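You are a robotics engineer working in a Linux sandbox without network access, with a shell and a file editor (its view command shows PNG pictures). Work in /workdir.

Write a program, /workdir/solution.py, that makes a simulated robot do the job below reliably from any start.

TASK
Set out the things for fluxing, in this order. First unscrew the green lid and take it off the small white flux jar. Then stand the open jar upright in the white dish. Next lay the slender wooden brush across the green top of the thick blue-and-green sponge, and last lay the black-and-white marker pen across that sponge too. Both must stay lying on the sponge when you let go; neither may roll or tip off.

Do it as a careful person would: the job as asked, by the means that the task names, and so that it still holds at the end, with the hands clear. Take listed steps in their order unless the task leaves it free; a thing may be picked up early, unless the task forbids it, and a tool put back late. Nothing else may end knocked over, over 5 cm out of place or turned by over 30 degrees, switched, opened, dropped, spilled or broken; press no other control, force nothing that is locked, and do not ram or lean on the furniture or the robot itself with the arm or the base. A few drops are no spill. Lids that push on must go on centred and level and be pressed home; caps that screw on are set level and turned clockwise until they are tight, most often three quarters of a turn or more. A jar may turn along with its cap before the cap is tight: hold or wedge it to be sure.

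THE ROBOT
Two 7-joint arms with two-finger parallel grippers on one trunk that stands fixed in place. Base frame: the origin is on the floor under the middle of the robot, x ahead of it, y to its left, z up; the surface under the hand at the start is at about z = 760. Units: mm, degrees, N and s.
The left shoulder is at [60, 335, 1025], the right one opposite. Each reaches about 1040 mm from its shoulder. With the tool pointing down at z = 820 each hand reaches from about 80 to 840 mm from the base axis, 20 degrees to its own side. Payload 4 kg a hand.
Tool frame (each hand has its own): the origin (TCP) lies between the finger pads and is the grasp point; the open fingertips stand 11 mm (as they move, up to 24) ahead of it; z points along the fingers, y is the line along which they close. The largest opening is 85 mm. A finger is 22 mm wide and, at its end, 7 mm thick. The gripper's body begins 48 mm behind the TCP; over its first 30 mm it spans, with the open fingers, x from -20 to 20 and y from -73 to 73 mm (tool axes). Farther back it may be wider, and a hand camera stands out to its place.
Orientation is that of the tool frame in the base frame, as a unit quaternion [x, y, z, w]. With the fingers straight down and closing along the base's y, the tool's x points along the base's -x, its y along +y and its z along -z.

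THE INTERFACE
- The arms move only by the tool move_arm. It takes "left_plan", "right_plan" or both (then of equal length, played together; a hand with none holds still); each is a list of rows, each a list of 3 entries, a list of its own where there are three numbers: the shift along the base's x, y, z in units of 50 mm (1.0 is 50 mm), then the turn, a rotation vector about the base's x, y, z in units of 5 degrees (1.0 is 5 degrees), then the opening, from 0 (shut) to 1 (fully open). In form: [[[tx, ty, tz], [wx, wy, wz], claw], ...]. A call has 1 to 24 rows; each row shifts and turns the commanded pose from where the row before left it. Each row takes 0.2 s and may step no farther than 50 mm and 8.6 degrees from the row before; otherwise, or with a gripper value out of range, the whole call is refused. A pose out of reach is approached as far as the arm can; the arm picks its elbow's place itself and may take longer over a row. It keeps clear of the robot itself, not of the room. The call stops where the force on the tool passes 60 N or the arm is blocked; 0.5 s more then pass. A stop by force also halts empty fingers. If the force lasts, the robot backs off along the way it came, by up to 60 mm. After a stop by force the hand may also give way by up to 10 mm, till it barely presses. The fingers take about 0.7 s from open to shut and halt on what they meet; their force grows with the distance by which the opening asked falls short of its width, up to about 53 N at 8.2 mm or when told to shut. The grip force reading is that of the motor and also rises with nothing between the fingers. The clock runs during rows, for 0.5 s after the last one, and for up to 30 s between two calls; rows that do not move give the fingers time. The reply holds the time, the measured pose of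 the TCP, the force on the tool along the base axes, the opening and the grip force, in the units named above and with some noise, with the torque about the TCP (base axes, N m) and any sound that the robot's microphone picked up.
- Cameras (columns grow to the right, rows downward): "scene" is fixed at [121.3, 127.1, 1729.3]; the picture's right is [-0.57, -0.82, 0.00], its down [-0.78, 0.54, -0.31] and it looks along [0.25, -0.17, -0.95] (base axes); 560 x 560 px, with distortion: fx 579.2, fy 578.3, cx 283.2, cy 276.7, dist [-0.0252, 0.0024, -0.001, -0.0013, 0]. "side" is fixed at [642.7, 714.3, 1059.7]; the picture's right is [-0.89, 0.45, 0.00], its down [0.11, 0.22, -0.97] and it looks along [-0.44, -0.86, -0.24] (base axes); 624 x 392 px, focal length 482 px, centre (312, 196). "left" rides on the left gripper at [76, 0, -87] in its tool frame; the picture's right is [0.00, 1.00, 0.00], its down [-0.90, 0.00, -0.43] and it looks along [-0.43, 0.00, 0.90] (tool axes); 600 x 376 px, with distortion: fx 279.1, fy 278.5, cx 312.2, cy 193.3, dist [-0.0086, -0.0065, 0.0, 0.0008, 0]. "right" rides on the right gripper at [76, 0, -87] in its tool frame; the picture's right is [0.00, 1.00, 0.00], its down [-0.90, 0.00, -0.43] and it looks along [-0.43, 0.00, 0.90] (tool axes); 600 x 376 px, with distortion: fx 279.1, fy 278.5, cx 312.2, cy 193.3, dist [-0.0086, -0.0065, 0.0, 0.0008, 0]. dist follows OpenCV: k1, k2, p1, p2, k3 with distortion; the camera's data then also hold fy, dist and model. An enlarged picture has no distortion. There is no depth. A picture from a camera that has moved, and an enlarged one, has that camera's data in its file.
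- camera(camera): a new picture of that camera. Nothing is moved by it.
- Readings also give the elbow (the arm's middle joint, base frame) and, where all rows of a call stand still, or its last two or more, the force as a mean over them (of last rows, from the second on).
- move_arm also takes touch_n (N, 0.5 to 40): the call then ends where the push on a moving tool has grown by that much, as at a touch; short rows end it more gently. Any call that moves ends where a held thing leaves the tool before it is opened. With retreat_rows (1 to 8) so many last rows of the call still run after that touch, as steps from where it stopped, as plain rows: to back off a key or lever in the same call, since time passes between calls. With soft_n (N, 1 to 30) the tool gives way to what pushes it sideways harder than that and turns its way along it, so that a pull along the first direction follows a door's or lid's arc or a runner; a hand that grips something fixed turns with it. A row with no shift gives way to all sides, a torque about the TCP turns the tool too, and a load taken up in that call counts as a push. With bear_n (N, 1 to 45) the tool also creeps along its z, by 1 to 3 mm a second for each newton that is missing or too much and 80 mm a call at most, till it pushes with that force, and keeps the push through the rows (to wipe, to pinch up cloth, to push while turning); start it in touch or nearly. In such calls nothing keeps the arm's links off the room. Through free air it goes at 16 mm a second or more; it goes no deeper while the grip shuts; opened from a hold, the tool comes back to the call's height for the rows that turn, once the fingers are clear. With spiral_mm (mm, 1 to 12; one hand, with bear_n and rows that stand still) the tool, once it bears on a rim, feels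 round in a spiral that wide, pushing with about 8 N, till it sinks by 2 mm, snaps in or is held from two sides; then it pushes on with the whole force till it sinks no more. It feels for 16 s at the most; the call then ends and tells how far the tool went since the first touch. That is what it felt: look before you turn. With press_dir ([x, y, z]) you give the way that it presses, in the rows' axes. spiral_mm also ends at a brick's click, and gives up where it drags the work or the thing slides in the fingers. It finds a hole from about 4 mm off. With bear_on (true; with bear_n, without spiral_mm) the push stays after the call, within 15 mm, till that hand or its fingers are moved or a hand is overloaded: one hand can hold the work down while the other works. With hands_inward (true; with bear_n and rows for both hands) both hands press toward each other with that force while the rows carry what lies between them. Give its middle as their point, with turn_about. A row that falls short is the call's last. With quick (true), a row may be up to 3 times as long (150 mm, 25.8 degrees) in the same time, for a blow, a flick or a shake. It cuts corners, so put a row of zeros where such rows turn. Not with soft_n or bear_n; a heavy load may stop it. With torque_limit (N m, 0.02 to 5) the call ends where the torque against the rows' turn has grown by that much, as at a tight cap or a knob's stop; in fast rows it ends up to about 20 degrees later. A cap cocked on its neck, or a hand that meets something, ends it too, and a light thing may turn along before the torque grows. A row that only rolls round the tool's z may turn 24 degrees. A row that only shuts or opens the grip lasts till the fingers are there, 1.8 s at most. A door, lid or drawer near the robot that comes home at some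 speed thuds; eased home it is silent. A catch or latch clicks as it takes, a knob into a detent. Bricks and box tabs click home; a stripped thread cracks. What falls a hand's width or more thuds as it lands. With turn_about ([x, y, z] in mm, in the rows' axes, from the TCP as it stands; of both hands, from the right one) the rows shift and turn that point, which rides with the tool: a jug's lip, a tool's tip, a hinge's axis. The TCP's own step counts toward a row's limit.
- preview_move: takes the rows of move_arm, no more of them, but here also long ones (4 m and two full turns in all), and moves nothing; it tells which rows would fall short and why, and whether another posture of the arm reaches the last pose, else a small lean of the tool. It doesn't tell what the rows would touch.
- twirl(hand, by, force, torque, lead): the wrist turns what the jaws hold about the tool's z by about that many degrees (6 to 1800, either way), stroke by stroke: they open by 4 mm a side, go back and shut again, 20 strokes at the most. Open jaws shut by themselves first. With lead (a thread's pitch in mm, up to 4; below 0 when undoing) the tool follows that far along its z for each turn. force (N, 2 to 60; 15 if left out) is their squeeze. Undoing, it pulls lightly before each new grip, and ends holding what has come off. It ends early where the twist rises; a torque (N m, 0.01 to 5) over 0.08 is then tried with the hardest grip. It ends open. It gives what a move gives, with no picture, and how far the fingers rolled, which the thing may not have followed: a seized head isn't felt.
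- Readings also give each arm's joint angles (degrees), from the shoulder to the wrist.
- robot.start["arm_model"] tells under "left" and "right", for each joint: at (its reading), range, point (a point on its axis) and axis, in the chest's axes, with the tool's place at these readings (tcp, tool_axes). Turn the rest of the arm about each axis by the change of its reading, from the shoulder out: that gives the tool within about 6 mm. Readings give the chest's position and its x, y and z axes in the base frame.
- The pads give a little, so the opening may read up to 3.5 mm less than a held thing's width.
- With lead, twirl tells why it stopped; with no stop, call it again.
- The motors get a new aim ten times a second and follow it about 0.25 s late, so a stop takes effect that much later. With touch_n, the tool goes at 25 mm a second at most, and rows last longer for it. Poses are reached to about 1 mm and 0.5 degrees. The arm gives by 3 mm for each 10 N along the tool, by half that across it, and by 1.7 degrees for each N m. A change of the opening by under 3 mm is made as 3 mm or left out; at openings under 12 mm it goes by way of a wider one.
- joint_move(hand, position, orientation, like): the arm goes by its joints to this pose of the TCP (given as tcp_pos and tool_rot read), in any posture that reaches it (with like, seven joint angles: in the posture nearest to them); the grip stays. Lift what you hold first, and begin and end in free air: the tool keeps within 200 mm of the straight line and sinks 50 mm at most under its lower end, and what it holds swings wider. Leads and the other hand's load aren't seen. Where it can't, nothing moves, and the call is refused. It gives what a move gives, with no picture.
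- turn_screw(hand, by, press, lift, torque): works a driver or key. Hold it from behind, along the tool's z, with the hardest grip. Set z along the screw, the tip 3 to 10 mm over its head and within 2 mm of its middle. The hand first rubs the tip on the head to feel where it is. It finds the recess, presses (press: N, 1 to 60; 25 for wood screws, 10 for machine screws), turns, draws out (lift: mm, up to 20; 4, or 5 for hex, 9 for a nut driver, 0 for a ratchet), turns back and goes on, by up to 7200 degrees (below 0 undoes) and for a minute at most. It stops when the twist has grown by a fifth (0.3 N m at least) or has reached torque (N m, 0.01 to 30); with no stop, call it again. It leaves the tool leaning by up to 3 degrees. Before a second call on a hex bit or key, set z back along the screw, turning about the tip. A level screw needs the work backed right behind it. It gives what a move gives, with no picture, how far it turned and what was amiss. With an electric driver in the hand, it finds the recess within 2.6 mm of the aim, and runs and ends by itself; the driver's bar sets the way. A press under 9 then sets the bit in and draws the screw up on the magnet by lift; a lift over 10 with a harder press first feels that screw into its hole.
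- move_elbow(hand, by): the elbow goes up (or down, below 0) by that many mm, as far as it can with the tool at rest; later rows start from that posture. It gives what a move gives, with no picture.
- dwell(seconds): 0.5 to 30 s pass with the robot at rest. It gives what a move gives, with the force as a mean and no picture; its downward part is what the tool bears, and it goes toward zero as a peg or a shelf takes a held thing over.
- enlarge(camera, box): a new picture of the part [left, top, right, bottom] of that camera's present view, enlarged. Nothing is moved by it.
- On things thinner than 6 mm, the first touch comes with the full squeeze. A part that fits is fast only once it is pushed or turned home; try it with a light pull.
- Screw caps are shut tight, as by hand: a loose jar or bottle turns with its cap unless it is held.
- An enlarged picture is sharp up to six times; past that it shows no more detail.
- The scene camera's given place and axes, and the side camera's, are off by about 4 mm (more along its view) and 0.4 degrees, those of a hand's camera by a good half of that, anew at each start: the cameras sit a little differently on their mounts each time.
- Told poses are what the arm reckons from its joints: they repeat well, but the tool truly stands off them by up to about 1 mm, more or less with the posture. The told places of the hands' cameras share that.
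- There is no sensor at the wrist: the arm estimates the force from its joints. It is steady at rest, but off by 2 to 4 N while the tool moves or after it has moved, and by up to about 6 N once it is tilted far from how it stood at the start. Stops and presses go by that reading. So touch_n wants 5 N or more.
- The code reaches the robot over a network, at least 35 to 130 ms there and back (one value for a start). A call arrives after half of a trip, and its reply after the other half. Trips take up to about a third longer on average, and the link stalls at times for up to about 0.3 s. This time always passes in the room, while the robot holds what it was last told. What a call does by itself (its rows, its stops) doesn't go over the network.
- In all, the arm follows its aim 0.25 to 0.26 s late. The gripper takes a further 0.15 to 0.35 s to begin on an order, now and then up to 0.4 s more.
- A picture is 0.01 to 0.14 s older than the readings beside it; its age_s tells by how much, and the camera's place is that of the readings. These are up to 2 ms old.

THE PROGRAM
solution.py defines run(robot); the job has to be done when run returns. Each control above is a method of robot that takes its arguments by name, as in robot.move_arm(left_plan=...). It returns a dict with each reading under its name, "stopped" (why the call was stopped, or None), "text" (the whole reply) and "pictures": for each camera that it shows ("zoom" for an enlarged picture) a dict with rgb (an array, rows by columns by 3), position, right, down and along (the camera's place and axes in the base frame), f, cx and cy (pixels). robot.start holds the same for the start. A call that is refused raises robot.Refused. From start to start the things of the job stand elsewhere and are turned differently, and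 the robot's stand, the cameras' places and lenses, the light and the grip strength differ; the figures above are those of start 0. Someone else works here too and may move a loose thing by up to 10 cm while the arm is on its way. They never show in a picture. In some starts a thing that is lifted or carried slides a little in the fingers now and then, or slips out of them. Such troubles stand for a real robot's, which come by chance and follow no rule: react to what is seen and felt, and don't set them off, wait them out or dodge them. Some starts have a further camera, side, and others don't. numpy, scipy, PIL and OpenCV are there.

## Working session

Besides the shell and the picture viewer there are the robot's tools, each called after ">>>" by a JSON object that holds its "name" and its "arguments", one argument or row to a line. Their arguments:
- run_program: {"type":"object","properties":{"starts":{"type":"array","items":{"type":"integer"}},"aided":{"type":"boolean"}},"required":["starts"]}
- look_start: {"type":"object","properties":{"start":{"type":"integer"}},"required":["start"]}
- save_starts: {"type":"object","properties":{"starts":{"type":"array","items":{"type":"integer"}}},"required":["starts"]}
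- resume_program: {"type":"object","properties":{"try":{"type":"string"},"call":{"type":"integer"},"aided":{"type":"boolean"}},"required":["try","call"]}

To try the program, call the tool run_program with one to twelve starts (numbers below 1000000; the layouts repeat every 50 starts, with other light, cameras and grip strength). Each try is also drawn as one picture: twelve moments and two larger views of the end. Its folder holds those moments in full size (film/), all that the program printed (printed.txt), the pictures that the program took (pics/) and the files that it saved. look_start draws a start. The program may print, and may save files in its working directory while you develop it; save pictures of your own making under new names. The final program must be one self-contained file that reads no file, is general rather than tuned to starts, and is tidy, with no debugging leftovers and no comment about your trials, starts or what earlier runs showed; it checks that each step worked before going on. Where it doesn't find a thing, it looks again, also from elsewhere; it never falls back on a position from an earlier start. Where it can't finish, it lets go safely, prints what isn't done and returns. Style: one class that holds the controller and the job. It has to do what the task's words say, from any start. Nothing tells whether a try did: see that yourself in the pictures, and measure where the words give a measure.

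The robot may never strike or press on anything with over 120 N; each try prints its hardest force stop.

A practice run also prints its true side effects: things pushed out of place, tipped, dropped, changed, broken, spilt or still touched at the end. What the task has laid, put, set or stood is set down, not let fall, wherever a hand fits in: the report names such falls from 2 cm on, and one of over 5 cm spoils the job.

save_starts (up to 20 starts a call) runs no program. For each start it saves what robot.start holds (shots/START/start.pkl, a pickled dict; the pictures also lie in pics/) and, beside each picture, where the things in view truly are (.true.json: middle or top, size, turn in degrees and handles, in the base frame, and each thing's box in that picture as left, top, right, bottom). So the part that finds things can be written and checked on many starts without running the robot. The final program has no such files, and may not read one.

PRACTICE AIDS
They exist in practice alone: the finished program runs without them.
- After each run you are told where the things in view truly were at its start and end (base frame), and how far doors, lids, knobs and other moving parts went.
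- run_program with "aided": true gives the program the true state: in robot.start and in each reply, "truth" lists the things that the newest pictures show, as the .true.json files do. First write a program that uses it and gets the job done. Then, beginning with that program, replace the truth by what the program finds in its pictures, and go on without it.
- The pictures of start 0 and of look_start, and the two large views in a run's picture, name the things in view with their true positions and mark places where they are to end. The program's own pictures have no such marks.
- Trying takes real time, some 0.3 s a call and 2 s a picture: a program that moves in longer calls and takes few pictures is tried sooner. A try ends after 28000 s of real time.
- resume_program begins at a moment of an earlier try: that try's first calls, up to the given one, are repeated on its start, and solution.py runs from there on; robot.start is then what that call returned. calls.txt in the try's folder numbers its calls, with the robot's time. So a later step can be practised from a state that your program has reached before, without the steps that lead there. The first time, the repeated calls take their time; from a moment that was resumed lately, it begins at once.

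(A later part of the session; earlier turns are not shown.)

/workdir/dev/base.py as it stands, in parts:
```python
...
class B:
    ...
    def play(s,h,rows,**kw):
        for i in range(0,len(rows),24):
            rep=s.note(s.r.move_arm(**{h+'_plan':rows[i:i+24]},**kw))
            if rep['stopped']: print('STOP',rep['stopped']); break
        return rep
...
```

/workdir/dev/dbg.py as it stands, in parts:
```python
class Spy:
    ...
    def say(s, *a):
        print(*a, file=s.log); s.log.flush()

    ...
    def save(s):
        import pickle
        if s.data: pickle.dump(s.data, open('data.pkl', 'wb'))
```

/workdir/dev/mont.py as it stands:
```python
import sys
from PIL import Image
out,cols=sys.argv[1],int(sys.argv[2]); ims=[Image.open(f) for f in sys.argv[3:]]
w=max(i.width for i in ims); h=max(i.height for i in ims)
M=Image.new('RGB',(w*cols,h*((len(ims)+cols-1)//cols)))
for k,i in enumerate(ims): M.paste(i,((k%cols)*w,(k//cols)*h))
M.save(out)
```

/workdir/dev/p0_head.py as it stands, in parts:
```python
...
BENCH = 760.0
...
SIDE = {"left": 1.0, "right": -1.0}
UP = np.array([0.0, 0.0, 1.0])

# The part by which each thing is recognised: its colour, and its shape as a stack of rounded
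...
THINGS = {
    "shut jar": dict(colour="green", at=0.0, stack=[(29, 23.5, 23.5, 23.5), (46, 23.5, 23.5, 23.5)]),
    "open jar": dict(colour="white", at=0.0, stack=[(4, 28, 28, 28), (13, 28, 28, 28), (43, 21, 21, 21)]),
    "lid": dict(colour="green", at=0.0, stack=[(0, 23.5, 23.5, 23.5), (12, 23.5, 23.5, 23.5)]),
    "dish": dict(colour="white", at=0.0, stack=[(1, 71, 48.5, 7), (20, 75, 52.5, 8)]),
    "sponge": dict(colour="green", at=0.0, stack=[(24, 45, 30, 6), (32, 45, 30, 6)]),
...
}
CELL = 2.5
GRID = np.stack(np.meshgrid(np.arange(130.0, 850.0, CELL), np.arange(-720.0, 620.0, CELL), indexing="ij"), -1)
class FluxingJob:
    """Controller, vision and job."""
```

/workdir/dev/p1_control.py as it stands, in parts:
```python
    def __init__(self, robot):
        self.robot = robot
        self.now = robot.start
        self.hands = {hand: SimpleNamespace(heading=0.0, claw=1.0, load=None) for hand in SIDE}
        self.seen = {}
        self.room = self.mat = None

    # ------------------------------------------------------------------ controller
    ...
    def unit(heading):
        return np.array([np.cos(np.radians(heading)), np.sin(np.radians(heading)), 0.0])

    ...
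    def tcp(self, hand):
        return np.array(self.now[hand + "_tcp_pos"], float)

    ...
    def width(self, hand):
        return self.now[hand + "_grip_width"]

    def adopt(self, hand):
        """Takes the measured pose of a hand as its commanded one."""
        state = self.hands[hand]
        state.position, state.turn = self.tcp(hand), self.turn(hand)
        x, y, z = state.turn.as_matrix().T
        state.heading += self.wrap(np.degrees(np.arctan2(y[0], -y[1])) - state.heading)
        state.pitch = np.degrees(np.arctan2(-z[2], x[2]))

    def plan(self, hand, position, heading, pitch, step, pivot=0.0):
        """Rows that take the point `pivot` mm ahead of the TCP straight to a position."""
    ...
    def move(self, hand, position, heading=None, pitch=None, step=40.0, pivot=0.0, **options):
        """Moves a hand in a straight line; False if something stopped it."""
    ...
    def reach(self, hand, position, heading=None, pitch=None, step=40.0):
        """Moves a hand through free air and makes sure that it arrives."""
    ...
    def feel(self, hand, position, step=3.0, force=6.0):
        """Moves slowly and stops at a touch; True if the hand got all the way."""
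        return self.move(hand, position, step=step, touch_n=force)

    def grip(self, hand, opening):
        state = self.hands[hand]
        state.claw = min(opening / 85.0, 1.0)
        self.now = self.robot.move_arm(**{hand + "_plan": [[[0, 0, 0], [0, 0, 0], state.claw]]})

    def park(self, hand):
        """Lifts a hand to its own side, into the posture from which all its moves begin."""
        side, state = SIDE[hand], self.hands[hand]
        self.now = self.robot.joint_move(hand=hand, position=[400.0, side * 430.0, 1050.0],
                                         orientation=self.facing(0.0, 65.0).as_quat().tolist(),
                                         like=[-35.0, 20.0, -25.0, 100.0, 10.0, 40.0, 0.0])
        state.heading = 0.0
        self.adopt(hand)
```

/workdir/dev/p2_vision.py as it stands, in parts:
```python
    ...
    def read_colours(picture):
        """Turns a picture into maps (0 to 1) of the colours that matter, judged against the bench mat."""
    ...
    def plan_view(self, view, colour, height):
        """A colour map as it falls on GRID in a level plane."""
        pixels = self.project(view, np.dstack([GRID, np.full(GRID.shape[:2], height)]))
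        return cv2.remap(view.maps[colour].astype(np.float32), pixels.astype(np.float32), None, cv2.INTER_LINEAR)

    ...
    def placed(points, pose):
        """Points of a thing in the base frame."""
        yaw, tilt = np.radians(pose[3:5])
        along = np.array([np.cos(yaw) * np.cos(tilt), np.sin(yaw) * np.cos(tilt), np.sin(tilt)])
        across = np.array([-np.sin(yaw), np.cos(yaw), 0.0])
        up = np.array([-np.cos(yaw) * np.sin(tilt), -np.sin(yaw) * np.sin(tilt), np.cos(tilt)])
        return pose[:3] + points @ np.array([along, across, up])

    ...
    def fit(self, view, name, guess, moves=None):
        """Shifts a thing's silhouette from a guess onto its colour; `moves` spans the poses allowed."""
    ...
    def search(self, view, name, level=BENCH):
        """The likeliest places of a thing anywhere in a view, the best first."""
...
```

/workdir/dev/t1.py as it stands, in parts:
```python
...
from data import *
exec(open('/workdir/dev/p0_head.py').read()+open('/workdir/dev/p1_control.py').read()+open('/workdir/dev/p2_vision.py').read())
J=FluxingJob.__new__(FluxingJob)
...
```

View /tmp/m.png

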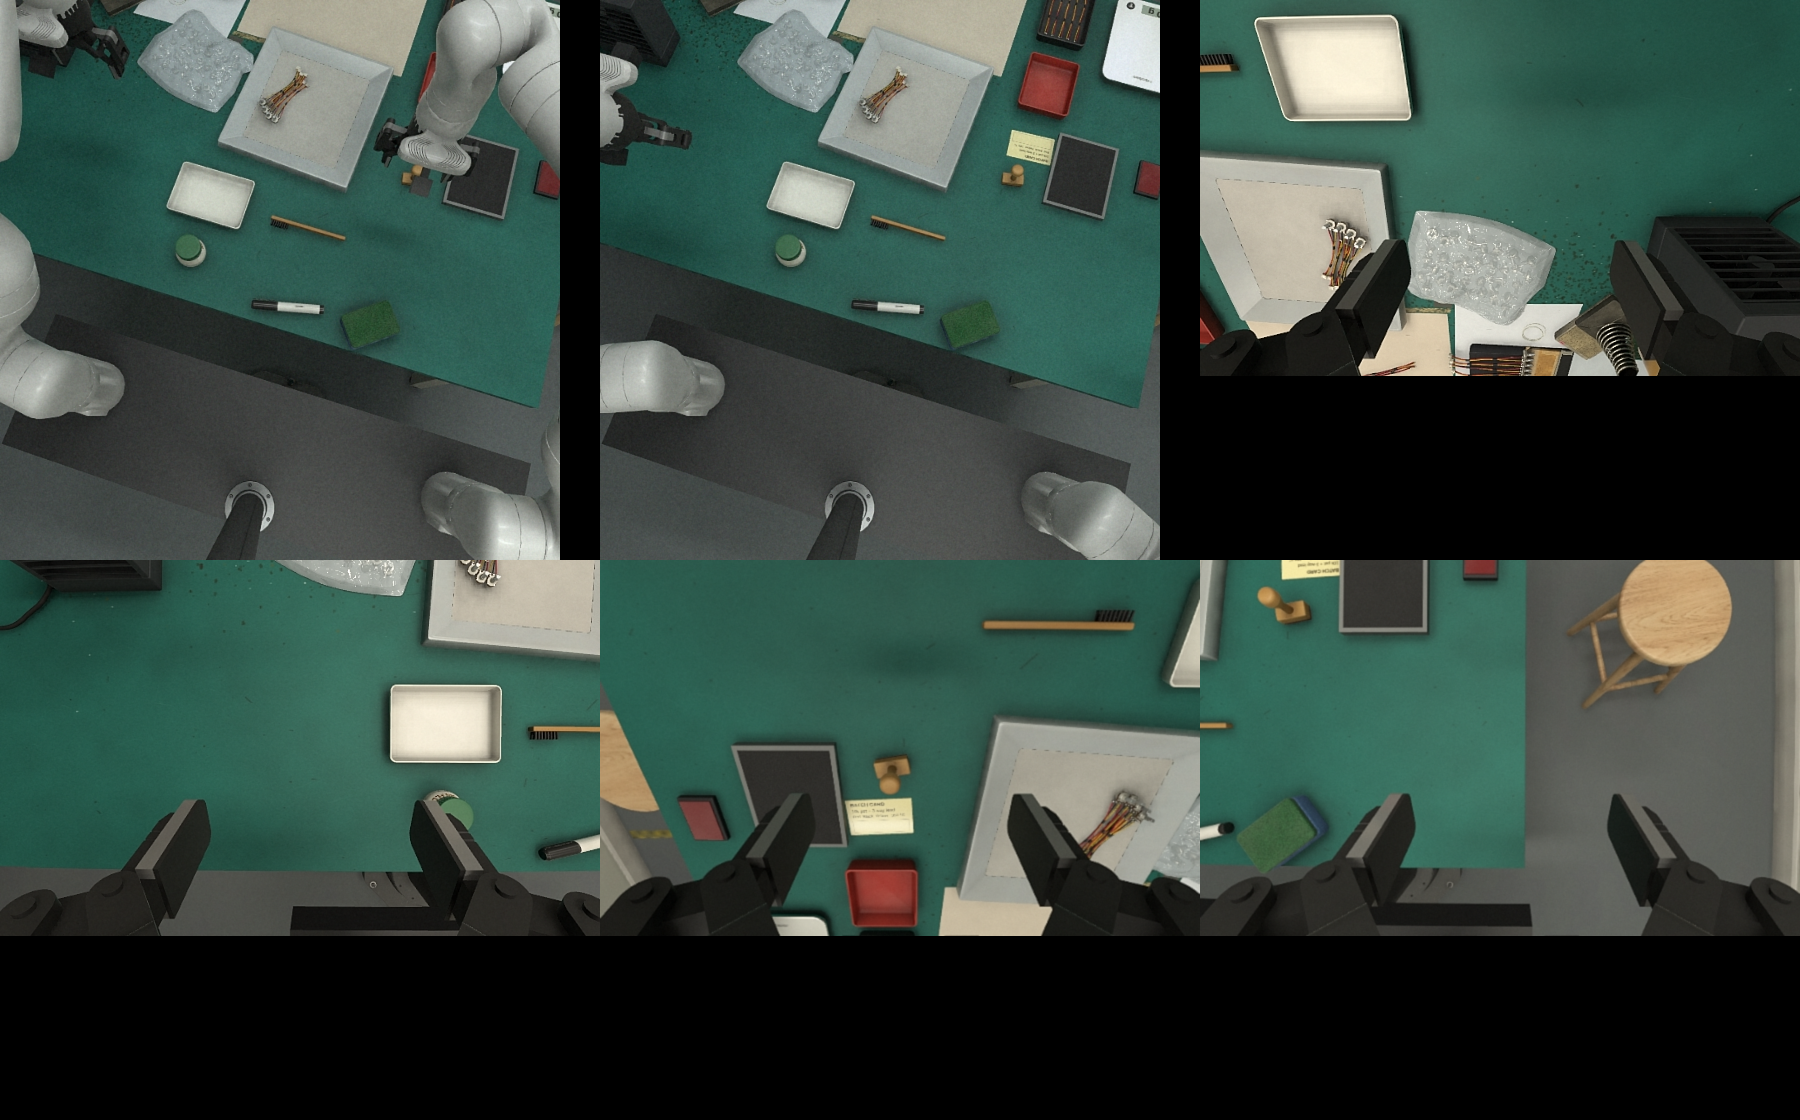

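```bash
cd /workdir; python3 - <<'E'
s=open('/workdir/dev/p1_control.py').read()
i=s.index('    def park(self, hand):')
s=s[:i]+'''    def rise(self, hand, height):
        state = self.hands[hand]
        if state.position[2] < height:
            self.move(hand, np.array([*state.position[:2], height]), step=20.0)

    def park(self, hand):
        """Lifts a hand to its own side, into the posture from which all its moves begin."""
        state, place = self.hands[hand], np.array([400.0, SIDE[hand] * 430.0, 1050.0])
        if np.linalg.norm(self.tcp(hand) - place) < 5.0 and abs(state.heading) < 5.0:
            return
        self.rise(hand, BENCH + 160.0)
        try:
            self.now = self.robot.joint_move(hand=hand, position=place.tolist(), like=PARKED_JOINTS,
                                             orientation=self.facing(0.0, 65.0).as_quat().tolist())
            state.heading = 0.0
            self.adopt(hand)
        except self.robot.Refused:
            self.reach(hand, place, 0.0, 65.0)
'''
s=s.replace('''        self.hands = {hand: SimpleNamespace(heading=0.0, claw=1.0, load=None) for hand in SIDE}
        self.seen = {}
        self.room = self.mat = None
''','''        self.hands = {}
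        for hand in SIDE:
            winding = SIDE[hand] * self.now[hand + "_joint angles"][6]
            self.hands[hand] = SimpleNamespace(heading=-winding, claw=1.0, load=None)
            self.adopt(hand)
        self.views, self.seen = [], {}
        self.mat = self.clutter = None
''')
open('/workdir/dev/p1_control.py','w').write(s)
h=open('/workdir/dev/p0_head.py').read()
h=h.replace('UP = np.array([0.0, 0.0, 1.0])','UP = np.array([0.0, 0.0, 1.0])\nPARKED_JOINTS = [-25.0, -8.0, 0.0, 119.0, -14.0, 48.0, 33.0]')
open('/workdir/dev/p0_head.py','w').write(h)
E
cat > dev/p3_job.py <<'E'

    # ------------------------------------------------------------------ finding things

    def look(self, camera):
        return self.read_colours(self.robot.camera(camera=camera)["pictures"][camera])

    def survey(self):
        """Parks both hands, looks over the bench and maps where it is bare."""
        for hand in SIDE:
            self.park(hand)
        self.views, self.seen = [self.look(camera) for camera in ("scene", "left", "right")], {}
        bare = (self.plan_view(self.views[0], "bench", BENCH) > 0.5).astype(np.uint8)
        _, patches, sizes, _ = cv2.connectedComponentsWithStats(cv2.erode(bare, np.ones((3, 3), np.uint8)))
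        largest = 1 + sizes[1:, cv2.CC_STAT_AREA].argmax()
        outline = cv2.convexHull(cv2.findNonZero((patches == largest).astype(np.uint8)))
        self.mat = cv2.fillConvexPoly(np.zeros_like(bare), outline, 1)
        self.clutter = cv2.morphologyEx(self.mat & (1 - bare), cv2.MORPH_OPEN, np.ones((2, 2), np.uint8))

    def best(self, views, name, level=BENCH):
        """The pose of the most convincing sight of a thing in some views, or None."""
        sights = [sight for view in views for sight in self.search(view, name, level)
                  if sight.score > 0.5 and sight.clear > 0.3]
        return max(sights, key=lambda sight: min(sight.score, 1.0) + 0.5 * sight.clear).pose if sights else None

    def where(self, name):
        """The last known pose of a thing; searches for it if there is none."""
        if self.seen.get(name) is None:
            self.seen[name] = self.best(self.views, name)
        if self.seen[name] is None:
            raise RuntimeError(f"the {name} is not to be seen")
        return self.seen[name]

    def spot(self, hand, name):
        """Looks for a thing with a hand's camera, first where it was; returns how far off it was."""
        before, view = self.seen[name], self.look(hand)
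        sight = self.fit(view, name, before)
        pose = sight.pose if sight.score > 0.55 and sight.bare < 0.15 else self.best([view], name, before[2])
        self.seen[name] = pose
        if pose is None:
            raise RuntimeError(f"the {name} is no longer where it was")
        return np.linalg.norm((pose - before)[:2]) + abs(self.wrap(pose[3] - before[3], 180.0))

    def close_in(self, hand, name, stance, lifts, tolerance=3.0):
        """Brings a hand down to its stance at a thing in stages, looking again at each of them."""
        stage = 0
        for _ in range(len(lifts) + 6):
            position, heading, pitch = stance(self.where(name))
            if stage == 0:
                self.rise(hand, position[2] + lifts[0])
            self.reach(hand, position + lifts[stage] * UP, heading, pitch, step=40.0 if stage == 0 else 20.0)
            shift = self.spot(hand, name)
            if shift > 20.0:
                stage = 0
            elif stage < len(lifts) - 1:
                stage += 1
            else:
                position, heading, pitch = stance(self.seen[name])
                self.reach(hand, position + lifts[stage] * UP, heading, pitch, step=10.0)
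                if shift < tolerance:
                    return position
        raise RuntimeError(f"the {name} does not stay in place")

    def handy(self, hand, pose, heading, period=180.0):
        """Of the headings that grip alike, the one that leaves the wrist the most play."""
        outward = np.degrees(np.arctan2(pose[1] - SIDE[hand] * 335.0, pose[0] - 60.0))
        turned = heading + period * np.round((self.hands[hand].heading - heading) / period)
        return turned if abs(turned - outward) < 100.0 else outward + self.wrap(heading - outward, period)

    # ------------------------------------------------------------------ the jar

    def holder_stance(self, jar, heading):
        return jar[:3] - 11.0 * self.unit(heading) + 19.0 * UP, heading, 23.0

    def holder_heading(self, jar):
        """The heading from which the left hand has the most room to lie low and hold the jar."""
        mapped = self.fit(self.views[0], "shut jar", jar).pose
        clutter = GRID[self.clutter > 0] - mapped[:2]
        clutter = clutter[np.linalg.norm(clutter, axis=1) > 46.0]
        outline = np.array([(0, 42), (20, 52), (40, 60), (65, 64), (65, 20), (85, 30), (105, 20), (125, 20), (145, 20)])
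        outline = np.vstack([outline, outline * [1, -1]])

        def room(heading):
            points = outline @ np.array([-self.unit(heading)[:2], self.unit(heading + 90)[:2]])
            return np.linalg.norm(points[:, None] - clutter, axis=2).min()

        for heading in sorted(np.arange(-150.0, -44.0, 5.0), key=lambda h: 0.05 * abs(h + 85) - min(room(h), 10.0)):
            position, _, pitch = self.holder_stance(jar, heading)
            rows = self.plan("left", position + 65.0 * UP, heading, pitch, 40.0) + [[[0, 0, -0.65], [0, 0, 0], 1.0]] * 2
            if "every row is in reach" in self.robot.preview_move(left_plan=rows[:24])["text"]:
                print("holder", heading, room(heading))
                return heading
        raise RuntimeError("there is no room to hold the jar")

    def bare_spot(self, near, allowed):
        """A spot on the bench with room around it, as near to a point as may be."""
        room = cv2.distanceTransform(self.mat & (1 - self.clutter), cv2.DIST_L2, 5) * CELL
        cost = np.linalg.norm(GRID - near[:2], axis=2) + 8.0 * np.maximum(60.0 - room, 0.0) + 1e4 * ~allowed
        return np.array([*GRID[np.unravel_index(cost.argmin(), cost.shape)], BENCH])

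    def open_jar(self):
        heading = self.holder_heading(self.where("shut jar"))
        self.grip("left", 67.0)
        position = self.close_in("left", "shut jar", lambda jar: self.holder_stance(jar, heading), (65.0, 48.0))
        if not self.feel("left", position, step=4.0, force=8.0) and self.tcp("left")[2] > position[2] + 2.0:
            raise RuntimeError("the left hand met something on its way down to the jar")
        self.spot("left", "shut jar")
        self.grip("left", 0.0)
        if not 51.0 < self.width("left") < 59.0:
            raise RuntimeError("the left hand missed the jar")
        self.hands["left"].load = "jar"
        self.spot("left", "shut jar")
        across = self.unit(heading + 90.0)
        self.seen["shut jar"][:3] += across * (across @ (self.tcp("left") - self.seen["shut jar"][:3]))
        jar = self.seen["shut jar"][:3].copy()

        facing = heading + 180.0
        self.grip("right", 54.0)
        self.reach("right", jar + 160.0 * UP + 60.0 * self.unit(heading), facing, 67.0)
        self.move("right", jar + 60.0 * UP, pivot=21.3)
        self.spot("right", "shut jar")
        jar += 0.5 * self.unit(heading) * (self.unit(heading) @ (self.seen["shut jar"][:3] - jar))
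        self.unscrew(jar, facing)
        self.seen["open jar"] = np.array([*jar, 0.0, 0.0])
        self.set_lid_down(jar, heading)
        self.grip("left", 67.0)
        self.hands["left"].load = None
        self.rise("left", BENCH + 110.0)
        self.park("right")

    def unscrew(self, jar, facing):
        """Turns the lid anticlockwise, stroke by stroke, until it comes up under a light pull."""
        self.move("right", jar + 52.0 * UP, facing - 32.0, pivot=21.3)
        if not self.move("right", jar + 38.0 * UP, step=3.0, pivot=21.3, touch_n=8.0):
            raise RuntimeError("the right hand met something on its way down to the lid")
        for stroke in range(10):
            centre = jar + (38.0 + min(0.7 * stroke, 2.8)) * UP
            if stroke:
                self.grip("right", 54.0)
                self.move("right", centre, facing - 32.0, pivot=21.3)
            self.grip("right", 0.0)
            if not 43.0 < self.width("right") < 50.0:
                raise RuntimeError("the right hand missed the lid")
            if not self.move("right", centre + 0.7 * UP, facing + 32.0, pivot=21.3):
                raise RuntimeError("the lid is stuck")
            if stroke >= 3:
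                height = self.tcp("right")[2]
                self.move("right", centre + 5.7 * UP, step=1.5, pivot=21.3)
                print("pull", stroke, self.tcp("right")[2] - height)
                if self.tcp("right")[2] - height > 3.3 and self.move("right", centre + 17.0 * UP, step=2.0, pivot=21.3, touch_n=8.0):
                    self.hands["right"].load = "lid"
                    return
                self.move("right", centre + 0.7 * UP, step=3.0, pivot=21.3)
        raise RuntimeError("the lid does not come off")

    def set_lid_down(self, jar, heading):
        away = self.unit(heading)
        spot = self.bare_spot(jar + 100.0 * away, (GRID - jar[:2]) @ away[:2] > 80.0)
        self.look("right")
        self.move("right", spot + 56.0 * UP, heading + 180.0, step=20.0, pivot=21.3)
        self.look("right")
        self.move("right", spot + 22.0 * UP, step=15.0, pivot=21.3)
        self.move("right", spot + 2.0 * UP, step=3.0, pivot=21.3, touch_n=6.0)
        self.grip("right", 58.0)
        self.hands["right"].load = None
        self.rise("right", BENCH + 110.0)
        self.look("right")

    def stand_jar(self):
        hand = "left"
        self.grip(hand, 64.0)
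        position = self.close_in(hand, "open jar", lambda jar: (jar[:3] + 54.0 * UP, 0.0, 90.0), (70.0, 18.0))
        self.feel(hand, position)
        self.grip(hand, 0.0)
        if not 37.0 < self.width(hand) < 47.0:
            raise RuntimeError("the hand missed the jar")
        self.hands[hand].load = "jar"
        self.look(hand)
        self.rise(hand, position[2] + 30.0)
        self.look(hand)
        self.where("dish")
        self.spot(hand, "dish") if False else None
        position = self.close_in(hand, "dish", lambda dish: (dish[:3] + 56.0 * UP, 0.0, 90.0), (28.0,), 5.0)
        self.feel(hand, position - 3.0 * UP)
        self.look(hand)
        self.grip(hand, 58.0)
        self.hands[hand].load = None
        self.rise(hand, BENCH + 130.0)
        self.look(hand)
        self.park(hand)

    # ------------------------------------------------------------------ the brush and the marker

    def lay(self, name):
        hand, stick = "right", STICKS[name]

        def at_stick(pose):
            return self.placed(np.array([stick["grip"], 0.0, 27.0]), pose), self.handy(hand, pose, pose[3]), 90.0

        self.grip(hand, stick["width"] + 22.0)
        position = self.close_in(hand, name, at_stick, (100.0, 22.0))
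        self.feel(hand, position)
        self.grip(hand, 0.0)
        if not stick["width"] - 4.5 < self.width(hand) < stick["width"] + 2.5:
            raise RuntimeError(f"the hand missed the {name}")
        self.hands[hand].load = name
        self.look(hand)
        forward = np.cos(np.radians(self.seen[name][3] - self.hands[hand].heading))
        self.rise(hand, position[2] + 48.0)
        self.look(hand)

        def at_sponge(pose):
            heading = self.handy(hand, pose, pose[3] + 90.0)
            lane = self.unit(pose[3]) * np.sign(self.unit(pose[3]) @ self.far_side) * stick["lane"]
            return pose[:3] + lane + forward * (stick["grip"] - stick["rest"]) * self.unit(heading) + 59.0 * UP, heading, 90.0

        if name == "brush":
            self.far_side = self.unit(self.where("sponge")[3])
            self.far_side *= np.sign(self.far_side @ (self.where("sponge") - self.where("marker"))[:3])
        position = self.close_in(hand, "sponge", at_sponge, (16.0,), 4.0)
        self.feel(hand, position - 1.0 * UP, step=2.0)
        self.look(hand)
        self.grip(hand, max(stick["width"] + 8.0, 14.0))
        self.hands[hand].load = None
        self.look(hand)
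        self.rise(hand, BENCH + 150.0)
        self.look(hand)

    def run(self):
        self.survey()
        self.open_jar()
        self.stand_jar()
        self.lay("brush")
        self.lay("marker")
        self.survey()
E
python3 - <<'E'
h=open('/workdir/dev/p0_head.py').read()
h=h.replace('CELL = 2.5','''# Where along it each stick is gripped and rests on the sponge, and its lane from the sponge's middle.
STICKS = {
    "brush": dict(width=6.5, grip=8.0, rest=8.0, lane=20.0),
    "marker": dict(width=17.0, grip=3.0, rest=8.0, lane=-16.0),
}
CELL = 2.5''')
open('/workdir/dev/p0_head.py','w').write(h)
E
cat > dev/dbg_run.py <<'E'


def run(robot):
    import traceback
    spy = Spy(robot); J = FluxingJob(spy)
    for fn in ('spot', 'where'):
        def wrap(fn=fn, orig=getattr(J, fn)):
            def f(*a, **k):
                name = [x for x in a if x in THINGS][0]; old = J.seen.get(name)
                r = orig(*a, **k)
                if fn == 'spot' or old is None: spy.say('      SEEN', name, np.round(J.seen[name], 1).tolist() if J.seen.get(name) is not None else None)
                return r
            return f
        setattr(J, fn, wrap())
    import builtins
    globals()['print'] = lambda *a: (builtins.print(*a), spy.say('  PRINT', *a))
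    try: J.run()
    except Exception: print(traceback.format_exc()[-700:])
    spy.save()
E
cat > dev/mk.sh <<'E'
cd /workdir; cat dev/p0_head.py dev/p1_control.py dev/p2_vision.py dev/p3_job.py dev/dbg.py dev/dbg_run.py > solution.py; python3 -c "import ast;ast.parse(open('solution.py').read())"
E
sh dev/mk.sh
```

```text
(no output)
```

>>> {"name": "run_program", "arguments": {
  "starts": [0],
  "aided": true
}}

```text
start 0: the program crashed; ended at 6 s after 1 calls; force stops 0; side effects: none; picture: runs/009_start0/film.png
truly, at the start (base frame, mm): flux jar middle [400.0, 200.0, 781.0], turned 90.0 degrees; white weighing dish top [520.0, 200.0, 762.0], turned 90.0 degrees; flux brush middle [509.0, 0.0, 766.0], turned 90.0 degrees; bench sponge middle [352.0, -337.0, 776.0]; marker pen middle [476.0, -182.0, 769.0], turned 109.0 degrees; flux jar lid middle [400.0, 200.0, 800.0], turned 90.0 degrees; weighing dish middle [520.0, 200.0, 770.0], turned 90.0 degrees; inspection stamp middle [675.0, -170.0, 788.0], turned 100.0 degrees; clean filter cassette middle [725.0, -300.0, 766.0], turned 90.0 degrees; potentiometer shaft middle [717.0, 133.0, 780.0], turned to 150.0 degrees (shut 0.0, open 300.0); potentiometer shaft middle [722.0, 148.0, 780.0], turned to 150.0 degrees (shut 0.0, open 300.0); potentiometer shaft middle [733.0, 160.0, 780.0], turned to 150.0 degrees (shut 0.0, open 300.0); wired potentiometer middle [721.0, 132.0, 769.0], turned 165.0 degrees; wired potentiometer middle [725.0, 147.0, 769.0], turned 158.0 degrees; wired potentiometer middle [736.0, 158.0, 769.0], turned 151.0 degrees; potentiometer shaft middle [748.0, 170.0, 780.0], turned to 150.0 degrees (shut 0.0, open 300.0)
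truly, at the end (base frame, mm): flux jar middle [400.0, 200.0, 781.0], turned 90.0 degrees; white weighing dish top [520.0, 200.0, 762.0], turned 90.0 degrees; flux brush middle [509.0, 0.0, 766.0], turned 90.0 degrees; bench sponge middle [352.0, -337.0, 776.0]; marker pen middle [476.0, -182.0, 769.0], turned 109.0 degrees; flux jar lid middle [400.0, 200.0, 800.0], turned 90.0 degrees; inspection stamp middle [675.0, -170.0, 788.0], turned 100.0 degrees; weighing dish middle [520.0, 200.0, 770.0], turned 90.0 degrees; clean filter cassette middle [725.0, -300.0, 766.0], turned 90.0 degrees; batch card middle [760.0, -190.0, 760.0], turned 93.0 degrees
truly, parts that move: potentiometer shaft turns from 0 (shut) to 300 (open) degrees: 150 at the start, 150 to 150 on the way, 150 at the end; potentiometer shaft turns from 0 (shut) to 300 (open) degrees: 150 at the start, 150 to 150 on the way, 150 at the end; potentiometer shaft turns from 0 (shut) to 300 (open) degrees: 150 at the start, 150 to 150 on the way, 150 at the end; potentiometer shaft turns from 0 (shut) to 300 (open) degrees: 150 at the start, 150 to 150 on the way, 150 at the end
^^^^^^^^^^^^
  File "solution.py", line 562, in say
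    print(*a, file=s.log); s.log.flush()
    ~~~~~^^^^^^^^^^^^^^^^
TypeError: run.<locals>.<lambda>() got an unexpected keyword argument 'file'

Traceback (most recent call last):
  File "solution.py", line 612, in run
    try: J.run()
         ~~~~~^^
  File "solution.py", line 546, in run
    self.survey()
    ~~~~~~~~~~~^^
  File "solution.py", line 327, in survey
    self.park(hand)
    ~~~~~~~~~^^^^^^
  File "solution.py", line 154, in park
    self.now = self.robot.joint_move(hand=hand, position=place.tolist(), like=PARKED_JOINTS,
               ~~~~~~~~~~~~~~~~~~~~~^^^^^^^^^^^^^^^^^^^^^^^^^^^^^^^^^^^^^^^^^^^^^^^^^^^^^^^^
  File "solution.py", line 584, in call
    s.say(s.n, '<'.join(st), h[0].upper(), 't', rep['t'], rep[h + '_tcp_pos'], 'F', rep[h + '_ft_force'], 'w', rep[h + '_grip_width'], 'J', [round(j) for j in rep[h + '_joint angles']], ('STOP ' + str(rep['stopped'])) if rep['stopped'] else '', rep.get('sound') or '')
    ~~~~~^^^^^^^^^^^^^^^^^^^^^^^^^^^^^^^^^^^^^^^^^^^^^^^^^^^^^^^^^^^^^^^^^^^^^^^^^^^^^^^^^^^^^^^^^^^^^^^^^^^^^^^^^^^^^^^^^^^^^^^^^^^^^^^^^^^^^^^^^^^^^^^^^^^^^^^^^^^^^^^^^^^^^^^^^^^^^^^^^^^^^^^^^^^^^^^^^^^^^^^^^^^^^^^^^^^^^^^^^^^^^^^^^^^^^^^^^^^^^^^^^^^^^^^^^^^^^^^^^^^
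  File "solution.py", line 562, in say
    print(*a, file=s.log); s.log.flush()
    ~~~~~^^^^^^^^^^^^^^^^
TypeError: run.<locals>.<lambda>() got an unexpected keyword argument 'file'

During handling of the above exception, another exception occurred:

Traceback (most recent call last):
  File "solution.py", line 613, in run
    except Exception: print(traceback.format_exc()[-700:])
                      ~~~~~^^^^^^^^^^^^^^^^^^^^^^^^^^^^^^^
  File "solution.py", line 611, in <lambda>
    globals()['print'] = lambda *a: (builtins.print(*a), spy.say('  PRINT', *a))
                                                         ~~~~~~~^^^^^^^^^^^^^^^
  File "solution.py", line 562, in say
    print(*a, file=s.log); s.log.flush()
    ~~~~~^^^^^^^^^^^^^^^^
TypeError: run.<locals>.<lambda>() got an unexpected keyword argument 'file'
```

```bash
cd /workdir; cat runs/009_start0/log.txt | cut -c1-210
```

```text
      TRUE jar [400.0, 200.0, 781.0] 90.0 0
      TRUE brush [509.0, 0.0, 766.0] 90.0 90
      TRUE sponge [352.0, -337.0, 776.0] None None
      TRUE marker [476.0, -182.0, 769.0] 109.0 0
      TRUE lid [400.0, 200.0, 800.0] 90.0 0
      TRUE dish [520.0, 200.0, 770.0] 90.0 0
```

```bash
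cd /workdir; sed -i "s/print(\*a, file=s.log); s.log.flush()/s.log.write(' '.join(map(str, a)) + '\\\\n'); s.log.flush()/" dev/dbg.py; grep -n "s.log.write" dev/dbg.py; sh dev/mk.sh
```

```text
11:        s.log.write(' '.join(map(str, a)) + '\n'); s.log.flush()
```

>>> {"name": "run_program", "arguments": {
  "starts": [0],
  "aided": true
}}

```text
start 0: the program ran to its end; ended at 105 s after 62 calls; force stops 0; side effects: none; picture: runs/010_start0/film.png
truly, at the start (base frame, mm): flux jar middle [400.0, 200.0, 781.0], turned 90.0 degrees; white weighing dish top [520.0, 200.0, 762.0], turned 90.0 degrees; flux brush middle [509.0, 0.0, 766.0], turned 90.0 degrees; bench sponge middle [352.0, -337.0, 776.0]; marker pen middle [476.0, -182.0, 769.0], turned 109.0 degrees; flux jar lid middle [400.0, 200.0, 800.0], turned 90.0 degrees; weighing dish middle [520.0, 200.0, 770.0], turned 90.0 degrees; inspection stamp middle [675.0, -170.0, 788.0], turned 100.0 degrees; clean filter cassette middle [725.0, -300.0, 766.0], turned 90.0 degrees; potentiometer shaft middle [717.0, 133.0, 780.0], turned to 150.0 degrees (shut 0.0, open 300.0); potentiometer shaft middle [722.0, 148.0, 780.0], turned to 150.0 degrees (shut 0.0, open 300.0); potentiometer shaft middle [733.0, 160.0, 780.0], turned to 150.0 degrees (shut 0.0, open 300.0); wired potentiometer middle [721.0, 132.0, 769.0], turned 165.0 degrees; wired potentiometer middle [725.0, 147.0, 769.0], turned 158.0 degrees; wired potentiometer middle [736.0, 158.0, 769.0], turned 151.0 degrees; potentiometer shaft middle [748.0, 170.0, 780.0], turned to 150.0 degrees (shut 0.0, open 300.0)
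truly, at the end (base frame, mm): flux jar middle [397.0, 200.0, 781.0], turned 87.0 degrees; white weighing dish top [520.0, 200.0, 762.0], turned 90.0 degrees; flux brush middle [509.0, 0.0, 766.0], turned 90.0 degrees; bench sponge middle [352.0, -337.0, 776.0]; marker pen middle [476.0, -182.0, 769.0], turned 109.0 degrees; weighing dish middle [520.0, 200.0, 770.0], turned 90.0 degrees; flux jar lid middle [405.0, 100.0, 766.0], turned 15.0 degrees; potentiometer shaft middle [722.0, 148.0, 780.0], turned to 150.0 degrees (shut 0.0, open 300.0); potentiometer shaft middle [717.0, 133.0, 780.0], turned to 150.0 degrees (shut 0.0, open 300.0); wired potentiometer middle [725.0, 147.0, 769.0], turned 158.0 degrees; wired potentiometer middle [721.0, 132.0, 769.0], turned 165.0 degrees; wired potentiometer middle [736.0, 158.0, 769.0], turned 151.0 degrees; wired potentiometer middle [751.0, 168.0, 769.0], turned 143.0 degrees; lead wire middle [754.0, 137.0, 765.0], turned to 0.1 degrees (shut 0.0, open 100.0); lead wire middle [751.0, 125.0, 765.0], turned to -0.1 degrees (shut 0.0, open 100.0); lead wire middle [765.0, 144.0, 765.0], turned to 0.1 degrees (shut 0.0, open 100.0)
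truly, parts that move: potentiometer shaft turns from 0 (shut) to 300 (open) degrees: 150 at the start, 150 to 150 on the way, 150 at the end; potentiometer shaft turns from 0 (shut) to 300 (open) degrees: 150 at the start, 150 to 150 on the way, 150 at the end; potentiometer shaft turns from 0 (shut) to 300 (open) degrees: 150 at the start, 150 to 150 on the way, 150 at the end; potentiometer shaft turns from 0 (shut) to 300 (open) degrees: 150 at the start, 150 to 150 on the way, 150 at the end; potentiometer shaft turns from 0 (shut) to 300 (open) degrees: 150 at the start, 150 to 150 on the way, 150 at the end; lead wire turns from 0 (shut) to 100 (open) degrees: -0.1 at the start, -0.1 to -0.1 on the way, -0.1 at the end; lead wire turns from 0 (shut) to 100 (open) degrees: -0.1 at the start, -0.1 to -0.1 on the way, -0.1 at the end; lead wire turns from 0 (shut) to 100 (open) degrees: 0.1 at the start, 0.1 to 0.1 on the way, 0.1 at the end
holder -85.0 17.388707779859576
pull 3 2.199999999999932
pull 4 5.2999999999999545
Traceback (most recent call last):
  File "solution.py", line 612, in run
    try: J.run()
         ~~~~~^^
  File "solution.py", line 548, in run
    self.stand_jar()
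    ~~~~~~~~~~~~~~^^
  File "solution.py", line 488, in stand_jar
    position = self.close_in(hand, "open jar", lambda jar: (jar[:3] + 54.0 * UP, 0.0, 90.0), (70.0, 18.0))
  File "solution.py", line 368, in close_in
    shift = self.spot(hand, name)
  File "solution.py", line 605, in f
    r = orig(*a, **k)
  File "solution.py", line 357, in spot
    raise RuntimeError(f"the {name} is no longer where it was")
RuntimeError: the open jar is no longer where it was
```

```bash
cd /workdir; cat runs/010_start0/log.txt | cut -c1-190
```

```text
      TRUE jar [400.0, 200.0, 781.0] 90.0 0
      TRUE brush [509.0, 0.0, 766.0] 90.0 90
      TRUE sponge [352.0, -337.0, 776.0] None None
      TRUE marker [476.0, -182.0, 769.0] 109.0 0
      TRUE lid [400.0, 200.0, 800.0] 90.0 0
      TRUE dish [520.0, 200.0, 770.0] 90.0 0
1 park<survey L t 6.3 [400.2, 430.1, 1049.7] F [-0.6, -0.8, 1.4] w 85.2 J [-25, -9, 1, 119, -14, 47, 33]  
2 park<survey R t 12.6 [399.8, -429.9, 1050.6] F [-0.9, -0.3, 0.0] w 85.2 J [-26, -9, 0, 119, -14, 48, 33]  
3 look<survey camera {'camera': 'scene'}
4 look<survey camera {'camera': 'left'}
5 look<survey camera {'camera': 'right'}
      SEEN shut jar [401.8, 198.4, 760.0, 0.0, 0.0]
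6 preview every row is in reach
  PRINT holder -85.0 17.388707779859576
7 grip<open_jar L t 14.5 [400.2, 430.0, 1049.7] F [-1.1, 1.0, 1.2] w 67.2 J [-25, -8, 0, 119, -14, 47, 33]  
8 move<reach<close_in<open_jar L t 18.5 [399.6, 208.8, 843.9] F [1.2, 0.4, 1.2] w 67.2 J [-32, 53, -5, 124, -64, 65, 175]  
9 look<spot<f<close_in camera {'camera': 'left'}
      SEEN shut jar [398.5, 196.9, 760.0, 0.0, 0.0]
10 move<reach<close_in<open_jar L t 19.4 [396.3, 207.2, 827.0] F [1.2, -0.2, 2.3] w 67.2 J [-36, 57, -11, 124, -63, 59, 176]  
11 look<spot<f<close_in camera {'camera': 'left'}
      SEEN shut jar [398.5, 196.7, 760.0, 0.0, 0.0]
12 move<reach<close_in<open_jar L t 20.3 [397.0, 206.9, 826.8] F [2.6, 0.8, 1.7] w 67.2 J [-37, 57, -13, 124, -63, 58, 175]  
13 move<feel<open_jar L t 23.3 [396.1, 207.3, 779.2] F [0.3, -1.8, 3.8] w 67.2 J [-50, 70, -31, 121, -50, 39, 166]  
14 look<spot<f<open_jar camera {'camera': 'left'}
      SEEN shut jar [398.9, 197.0, 760.0, 0.0, 0.0]
15 grip<open_jar L t 25.2 [396.1, 207.3, 779.5] F [0.3, -1.3, 3.7] w 55.2 J [-50, 70, -31, 121, -50, 40, 166]  
      TRUE jar [397.0, 200.0, 781.0] 88.0 0
      TRUE lid [397.0, 200.0, 800.0] 88.0 0
16 look<spot<f<open_jar camera {'camera': 'left'}
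      SEEN shut jar [396.2, 196.7, 760.0, 0.0, 0.0]
17 grip<open_jar R t 26.5 [399.9, -429.8, 1050.5] F [-0.1, 0.9, 0.1] w 54.5 J [-26, -9, 0, 119, -14, 48, 33]  
18 move<reach<open_jar R t 30.8 [403.6, 136.0, 920.1] F [-0.2, 0.3, 1.3] w 54.5 J [26, 37, -30, 88, 2, 42, 46]  
19 move<open_jar R t 32.7 [398.9, 188.8, 840.0] F [-0.1, -0.5, -0.5] w 54.5 J [34, 47, -26, 86, 5, 34, 42]  
20 look<spot<f<open_jar camera {'camera': 'right'}
      SEEN shut jar [396.1, 202.1, 760.0, 0.0, 0.0]
21 move<unscrew<open_jar R t 35.2 [393.5, 192.5, 830.3] F [2.8, -1.0, 0.3] w 54.5 J [53, 42, -4, 94, -1, 22, 8]  
22 move<unscrew<open_jar R t 37.5 [394.3, 192.7, 818.0] F [1.2, -2.7, 1.2] w 54.5 J [53, 43, -4, 94, -1, 20, 8]  
23 grip<unscrew<open_jar R t 39.4 [393.4, 192.2, 817.7] F [0.1, -1.3, 1.6] w 46.8 J [53, 43, -4, 94, -1, 20, 8]  
      TRUE jar [397.0, 200.0, 781.0] 87.0 0
      TRUE lid [397.0, 200.0, 800.0] 87.0 0
24 move<unscrew<open_jar R t 42.0 [402.6, 192.6, 818.3] F [-1.8, -0.1, 1.7] w 46.8 J [28, 60, -39, 70, 13, 53, 71]  
      TRUE jar [397.0, 199.0, 782.0] 87.0 0
      TRUE lid [397.0, 199.0, 801.0] 151.0 0
25 grip<unscrew<open_jar R t 43.5 [402.6, 192.7, 818.3] F [-0.8, -0.4, 1.3] w 54.5 J [28, 60, -39, 70, 13, 53, 71]  
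      TRUE jar [397.0, 200.0, 781.0] 87.0 0
      TRUE lid [397.0, 200.0, 801.0] 151.0 0
26 move<unscrew<open_jar R t 46.9 [393.9, 192.2, 817.7] F [0.8, -0.6, 1.3] w 54.5 J [52, 43, -5, 94, 1, 20, 7]  
27 grip<unscrew<open_jar R t 48.8 [393.4, 192.2, 817.8] F [1.2, -1.0, 5.1] w 47.2 J [52, 43, -5, 94, 1, 20, 7]  
28 move<unscrew<open_jar R t 51.4 [402.4, 192.6, 818.7] F [0.5, 1.0, 0.0] w 47.2 J [27, 60, -40, 70, 14, 53, 70]  
      TRUE jar [397.0, 199.0, 782.0] 87.0 0
      TRUE lid [397.0, 199.0, 802.0] -145.0 0
29 grip<unscrew<open_jar R t 52.4 [402.3, 192.6, 818.7] F [-0.9, 0.1, -1.1] w 54.0 J [27, 60, -40, 70, 14, 53, 70]  
      TRUE jar [397.0, 200.0, 781.0] 87.0 0
      TRUE lid [397.0, 200.0, 802.0] -145.0 0
30 move<unscrew<open_jar R t 55.0 [394.2, 191.9, 818.6] F [0.5, -2.2, -0.9] w 54.0 J [52, 43, -6, 94, 2, 20, 6]  
31 grip<unscrew<open_jar R t 56.6 [393.6, 192.5, 818.8] F [1.3, -1.4, 1.4] w 46.4 J [52, 43, -6, 94, 2, 20, 6]  
32 move<unscrew<open_jar R t 59.2 [402.4, 192.6, 819.7] F [-1.6, 2.4, 0.3] w 46.4 J [27, 60, -40, 70, 14, 53, 71]  
      TRUE jar [397.0, 199.0, 782.0] 87.0 0
      TRUE lid [397.0, 199.0, 803.0] -81.0 0
33 grip<unscrew<open_jar R t 60.4 [402.6, 192.4, 819.5] F [0.1, 0.1, -1.7] w 54.5 J [27, 60, -40, 70, 14, 53, 71]  
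      TRUE jar [397.0, 200.0, 781.0] 87.0 0
      TRUE lid [397.0, 200.0, 803.0] -81.0 0
34 move<unscrew<open_jar R t 63.0 [394.3, 191.6, 819.6] F [-1.0, -0.5, -1.1] w 54.5 J [52, 43, -6, 94, 2, 21, 6]  
35 grip<unscrew<open_jar R t 64.6 [393.3, 192.1, 820.0] F [0.5, -0.3, 1.4] w 47.2 J [52, 43, -6, 94, 2, 21, 6]  
36 move<unscrew<open_jar R t 67.2 [402.3, 192.4, 820.6] F [-1.6, 0.6, -0.7] w 47.2 J [27, 60, -41, 70, 15, 54, 70]  
      TRUE jar [397.0, 199.0, 782.0] 87.0 0
      TRUE lid [397.0, 199.0, 803.0] -17.0 0
37 move<unscrew<open_jar R t 68.6 [402.0, 192.5, 822.8] F [0.5, 1.0, -8.2] w 47.2 J [27, 59, -40, 70, 15, 54, 69]  
      TRUE jar [397.0, 199.0, 784.0] 87.0 0
      TRUE lid [397.0, 199.0, 805.0] -17.0 0
  PRINT pull 3 2.199999999999932
38 move<unscrew<open_jar R t 69.5 [402.6, 193.3, 820.7] F [-1.3, 0.5, 1.0] w 47.2 J [27, 60, -41, 70, 15, 54, 69]  
      TRUE jar [397.0, 200.0, 782.0] 87.0 0
      TRUE lid [397.0, 200.0, 803.0] -17.0 0
39 grip<unscrew<open_jar R t 70.7 [402.0, 192.5, 819.7] F [-0.5, 1.0, 1.3] w 54.0 J [27, 60, -41, 70, 15, 53, 69]  
40 move<unscrew<open_jar R t 73.3 [393.0, 192.7, 820.5] F [0.5, -0.8, 0.6] w 54.0 J [52, 43, -6, 94, 3, 21, 5]  
      TRUE jar [397.0, 200.0, 781.0] 87.0 0
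41 grip<unscrew<open_jar R t 75.2 [393.4, 192.2, 820.7] F [1.1, -0.7, -1.0] w 46.4 J [52, 43, -6, 94, 3, 21, 5]  
42 move<unscrew<open_jar R t 78.5 [402.4, 192.4, 822.1] F [-1.7, -0.8, -1.6] w 46.4 J [27, 60, -41, 70, 16, 54, 69]  
      TRUE jar [397.0, 199.0, 782.0] 87.0 0
      TRUE lid [397.0, 199.0, 805.0] 47.0 0
43 move<unscrew<open_jar R t 79.9 [402.5, 192.1, 827.4] F [-0.3, 0.6, -0.8] w 46.4 J [27, 59, -42, 70, 16, 54, 69]  
      TRUE jar [397.0, 200.0, 781.0] 87.0 0
      TRUE lid [397.0, 199.0, 810.0] 47.0 0
  PRINT pull 4 5.2999999999999545
44 move<unscrew<open_jar R t 81.7 [402.4, 192.9, 838.4] F [-2.6, -0.7, 0.3] w 46.4 J [27, 58, -42, 69, 15, 55, 69]  
      TRUE lid [397.0, 200.0, 821.0] 47.0 0
45 look<set_lid_down<open_jar camera {'camera': 'right'}
      TRUE lid [398.0, 200.0, 821.0] 47.0 0
46 move<set_lid_down<open_jar R t 83.5 [406.9, 91.7, 836.4] F [-0.6, 0.3, 0.6] w 46.4 J [18, 44, -34, 99, 9, 29, 46]  
      TRUE jar [397.0, 200.0, 782.0] 87.0 0
      TRUE lid [406.0, 100.0, 819.0] 15.0 0
47 look<set_lid_down<open_jar camera {'camera': 'right'}
48 move<set_lid_down<open_jar R t 84.7 [405.7, 91.6, 802.1] F [0.8, 0.7, 1.1] w 46.4 J [20, 47, -32, 100, 10, 24, 46]  
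      TRUE lid [405.0, 100.0, 784.0] 15.0 0
49 move<set_lid_down<open_jar R t 86.9 [406.0, 91.6, 784.4] F [-1.8, -0.5, 2.0] w 46.4 J [20, 49, -31, 101, 11, 22, 46] STOP stopped in row 7 (right hand): the force on the tool changed by a
      TRUE jar [397.0, 200.0, 781.0] 87.0 0
      TRUE lid [405.0, 100.0, 767.0] 15.0 0
50 grip<set_lid_down<open_jar R t 88.1 [406.0, 91.6, 784.4] F [-1.6, -0.3, 1.0] w 58.4 J [20, 49, -31, 101, 11, 22, 46]  
      TRUE lid [405.0, 100.0, 766.0] 15.0 0
51 move<rise<set_lid_down<open_jar R t 89.7 [406.8, 91.2, 870.7] F [1.4, 0.1, -0.6] w 58.4 J [17, 40, -36, 98, 8, 33, 46]  
      TRUE jar [397.0, 200.0, 782.0] 87.0 0
52 look<set_lid_down<open_jar camera {'camera': 'right'}
53 grip<open_jar L t 91.1 [396.2, 207.1, 779.4] F [0.4, -1.0, 2.3] w 66.8 J [-50, 70, -30, 120, -49, 40, 166]  
      TRUE jar [397.0, 200.0, 781.0] 87.0 0
54 move<rise<open_jar L t 92.6 [395.5, 207.1, 870.7] F [1.2, 0.8, 4.6] w 66.8 J [-56, 58, -40, 124, -45, 42, 152]  
55 move<rise<park<open_jar R t 93.8 [406.4, 91.3, 920.5] F [0.4, 0.1, -0.6] w 58.4 J [16, 36, -38, 94, 6, 40, 46]  
56 park<open_jar R t 96.5 [399.2, -430.4, 1050.1] F [2.1, -0.2, 2.2] w 58.4 J [-25, -9, 0, 119, -14, 48, 34]  
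57 grip<stand_jar L t 97.8 [395.6, 207.1, 870.3] F [1.1, 0.3, 4.7] w 64.0 J [-56, 58, -40, 124, -45, 42, 152]  
58 move<rise<close_in<stand_jar L t 98.6 [396.0, 207.2, 884.6] F [-0.1, -0.7, 0.6] w 64.0 J [-56, 56, -41, 124, -45, 44, 150]  
59 move<reach<close_in<stand_jar L t 102.9 [395.8, 199.3, 884.6] F [0.9, 1.4, -0.3] w 64.0 J [-11, 26, -43, 116, -156, -47, 134]  
60 look<spot<f<close_in camera {'camera': 'left'}
      SEEN open jar [489.1, 243.1, 760.0, 0.0, 0.0]
61 move<reach<close_in<stand_jar L t 105.0 [488.7, 242.0, 884.5] F [0.5, 0.7, 1.2] w 64.0 J [-15, 34, -40, 101, -154, -54, 144]  
62 look<spot<f<close_in camera {'camera': 'left'}
  PRINT Traceback (most recent call last):
  File "solution.py", line 612, in run
    try: J.run()
         ~~~~~^^
  File "solution.py", line 548, in run
    self.stand_jar()
    ~~~~~~~~~~~~~~^^
  File "solution.py", line 488, in stand_jar
    position = self.close_in(hand, "open jar", lambda jar: (jar[:3] + 54.0 * UP, 0.0, 90.0), (70.0, 18.0))
  File "solution.py", line 368, in close_in
    shift = self.spot(hand, name)
  File "solution.py", line 605, in f
    r = orig(*a, **k)
  File "solution.py", line 357, in spot
    raise RuntimeError(f"the {name} is no longer where it was")
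RuntimeError: the open jar is no longer where it was
```

```bash
cd /workdir; ls runs/010_start0/pics/*.png | xargs -n1 basename | tr '\n' ' '; cd runs/010_start0/pics; python3 /workdir/dev/mont.py /tmp/m.png 3 $(ls *.png | tail -12)
```

```text
000_left.png 000_right.png 000_scene.png 000_side.png 005_scene.png 006_left.png 007_right.png 012_left.png 014_left.png 017_left.png 020_left.png 025_right.png 058_right.png 060_right.png 067_right.png 077_left.png 079_left.png 
```

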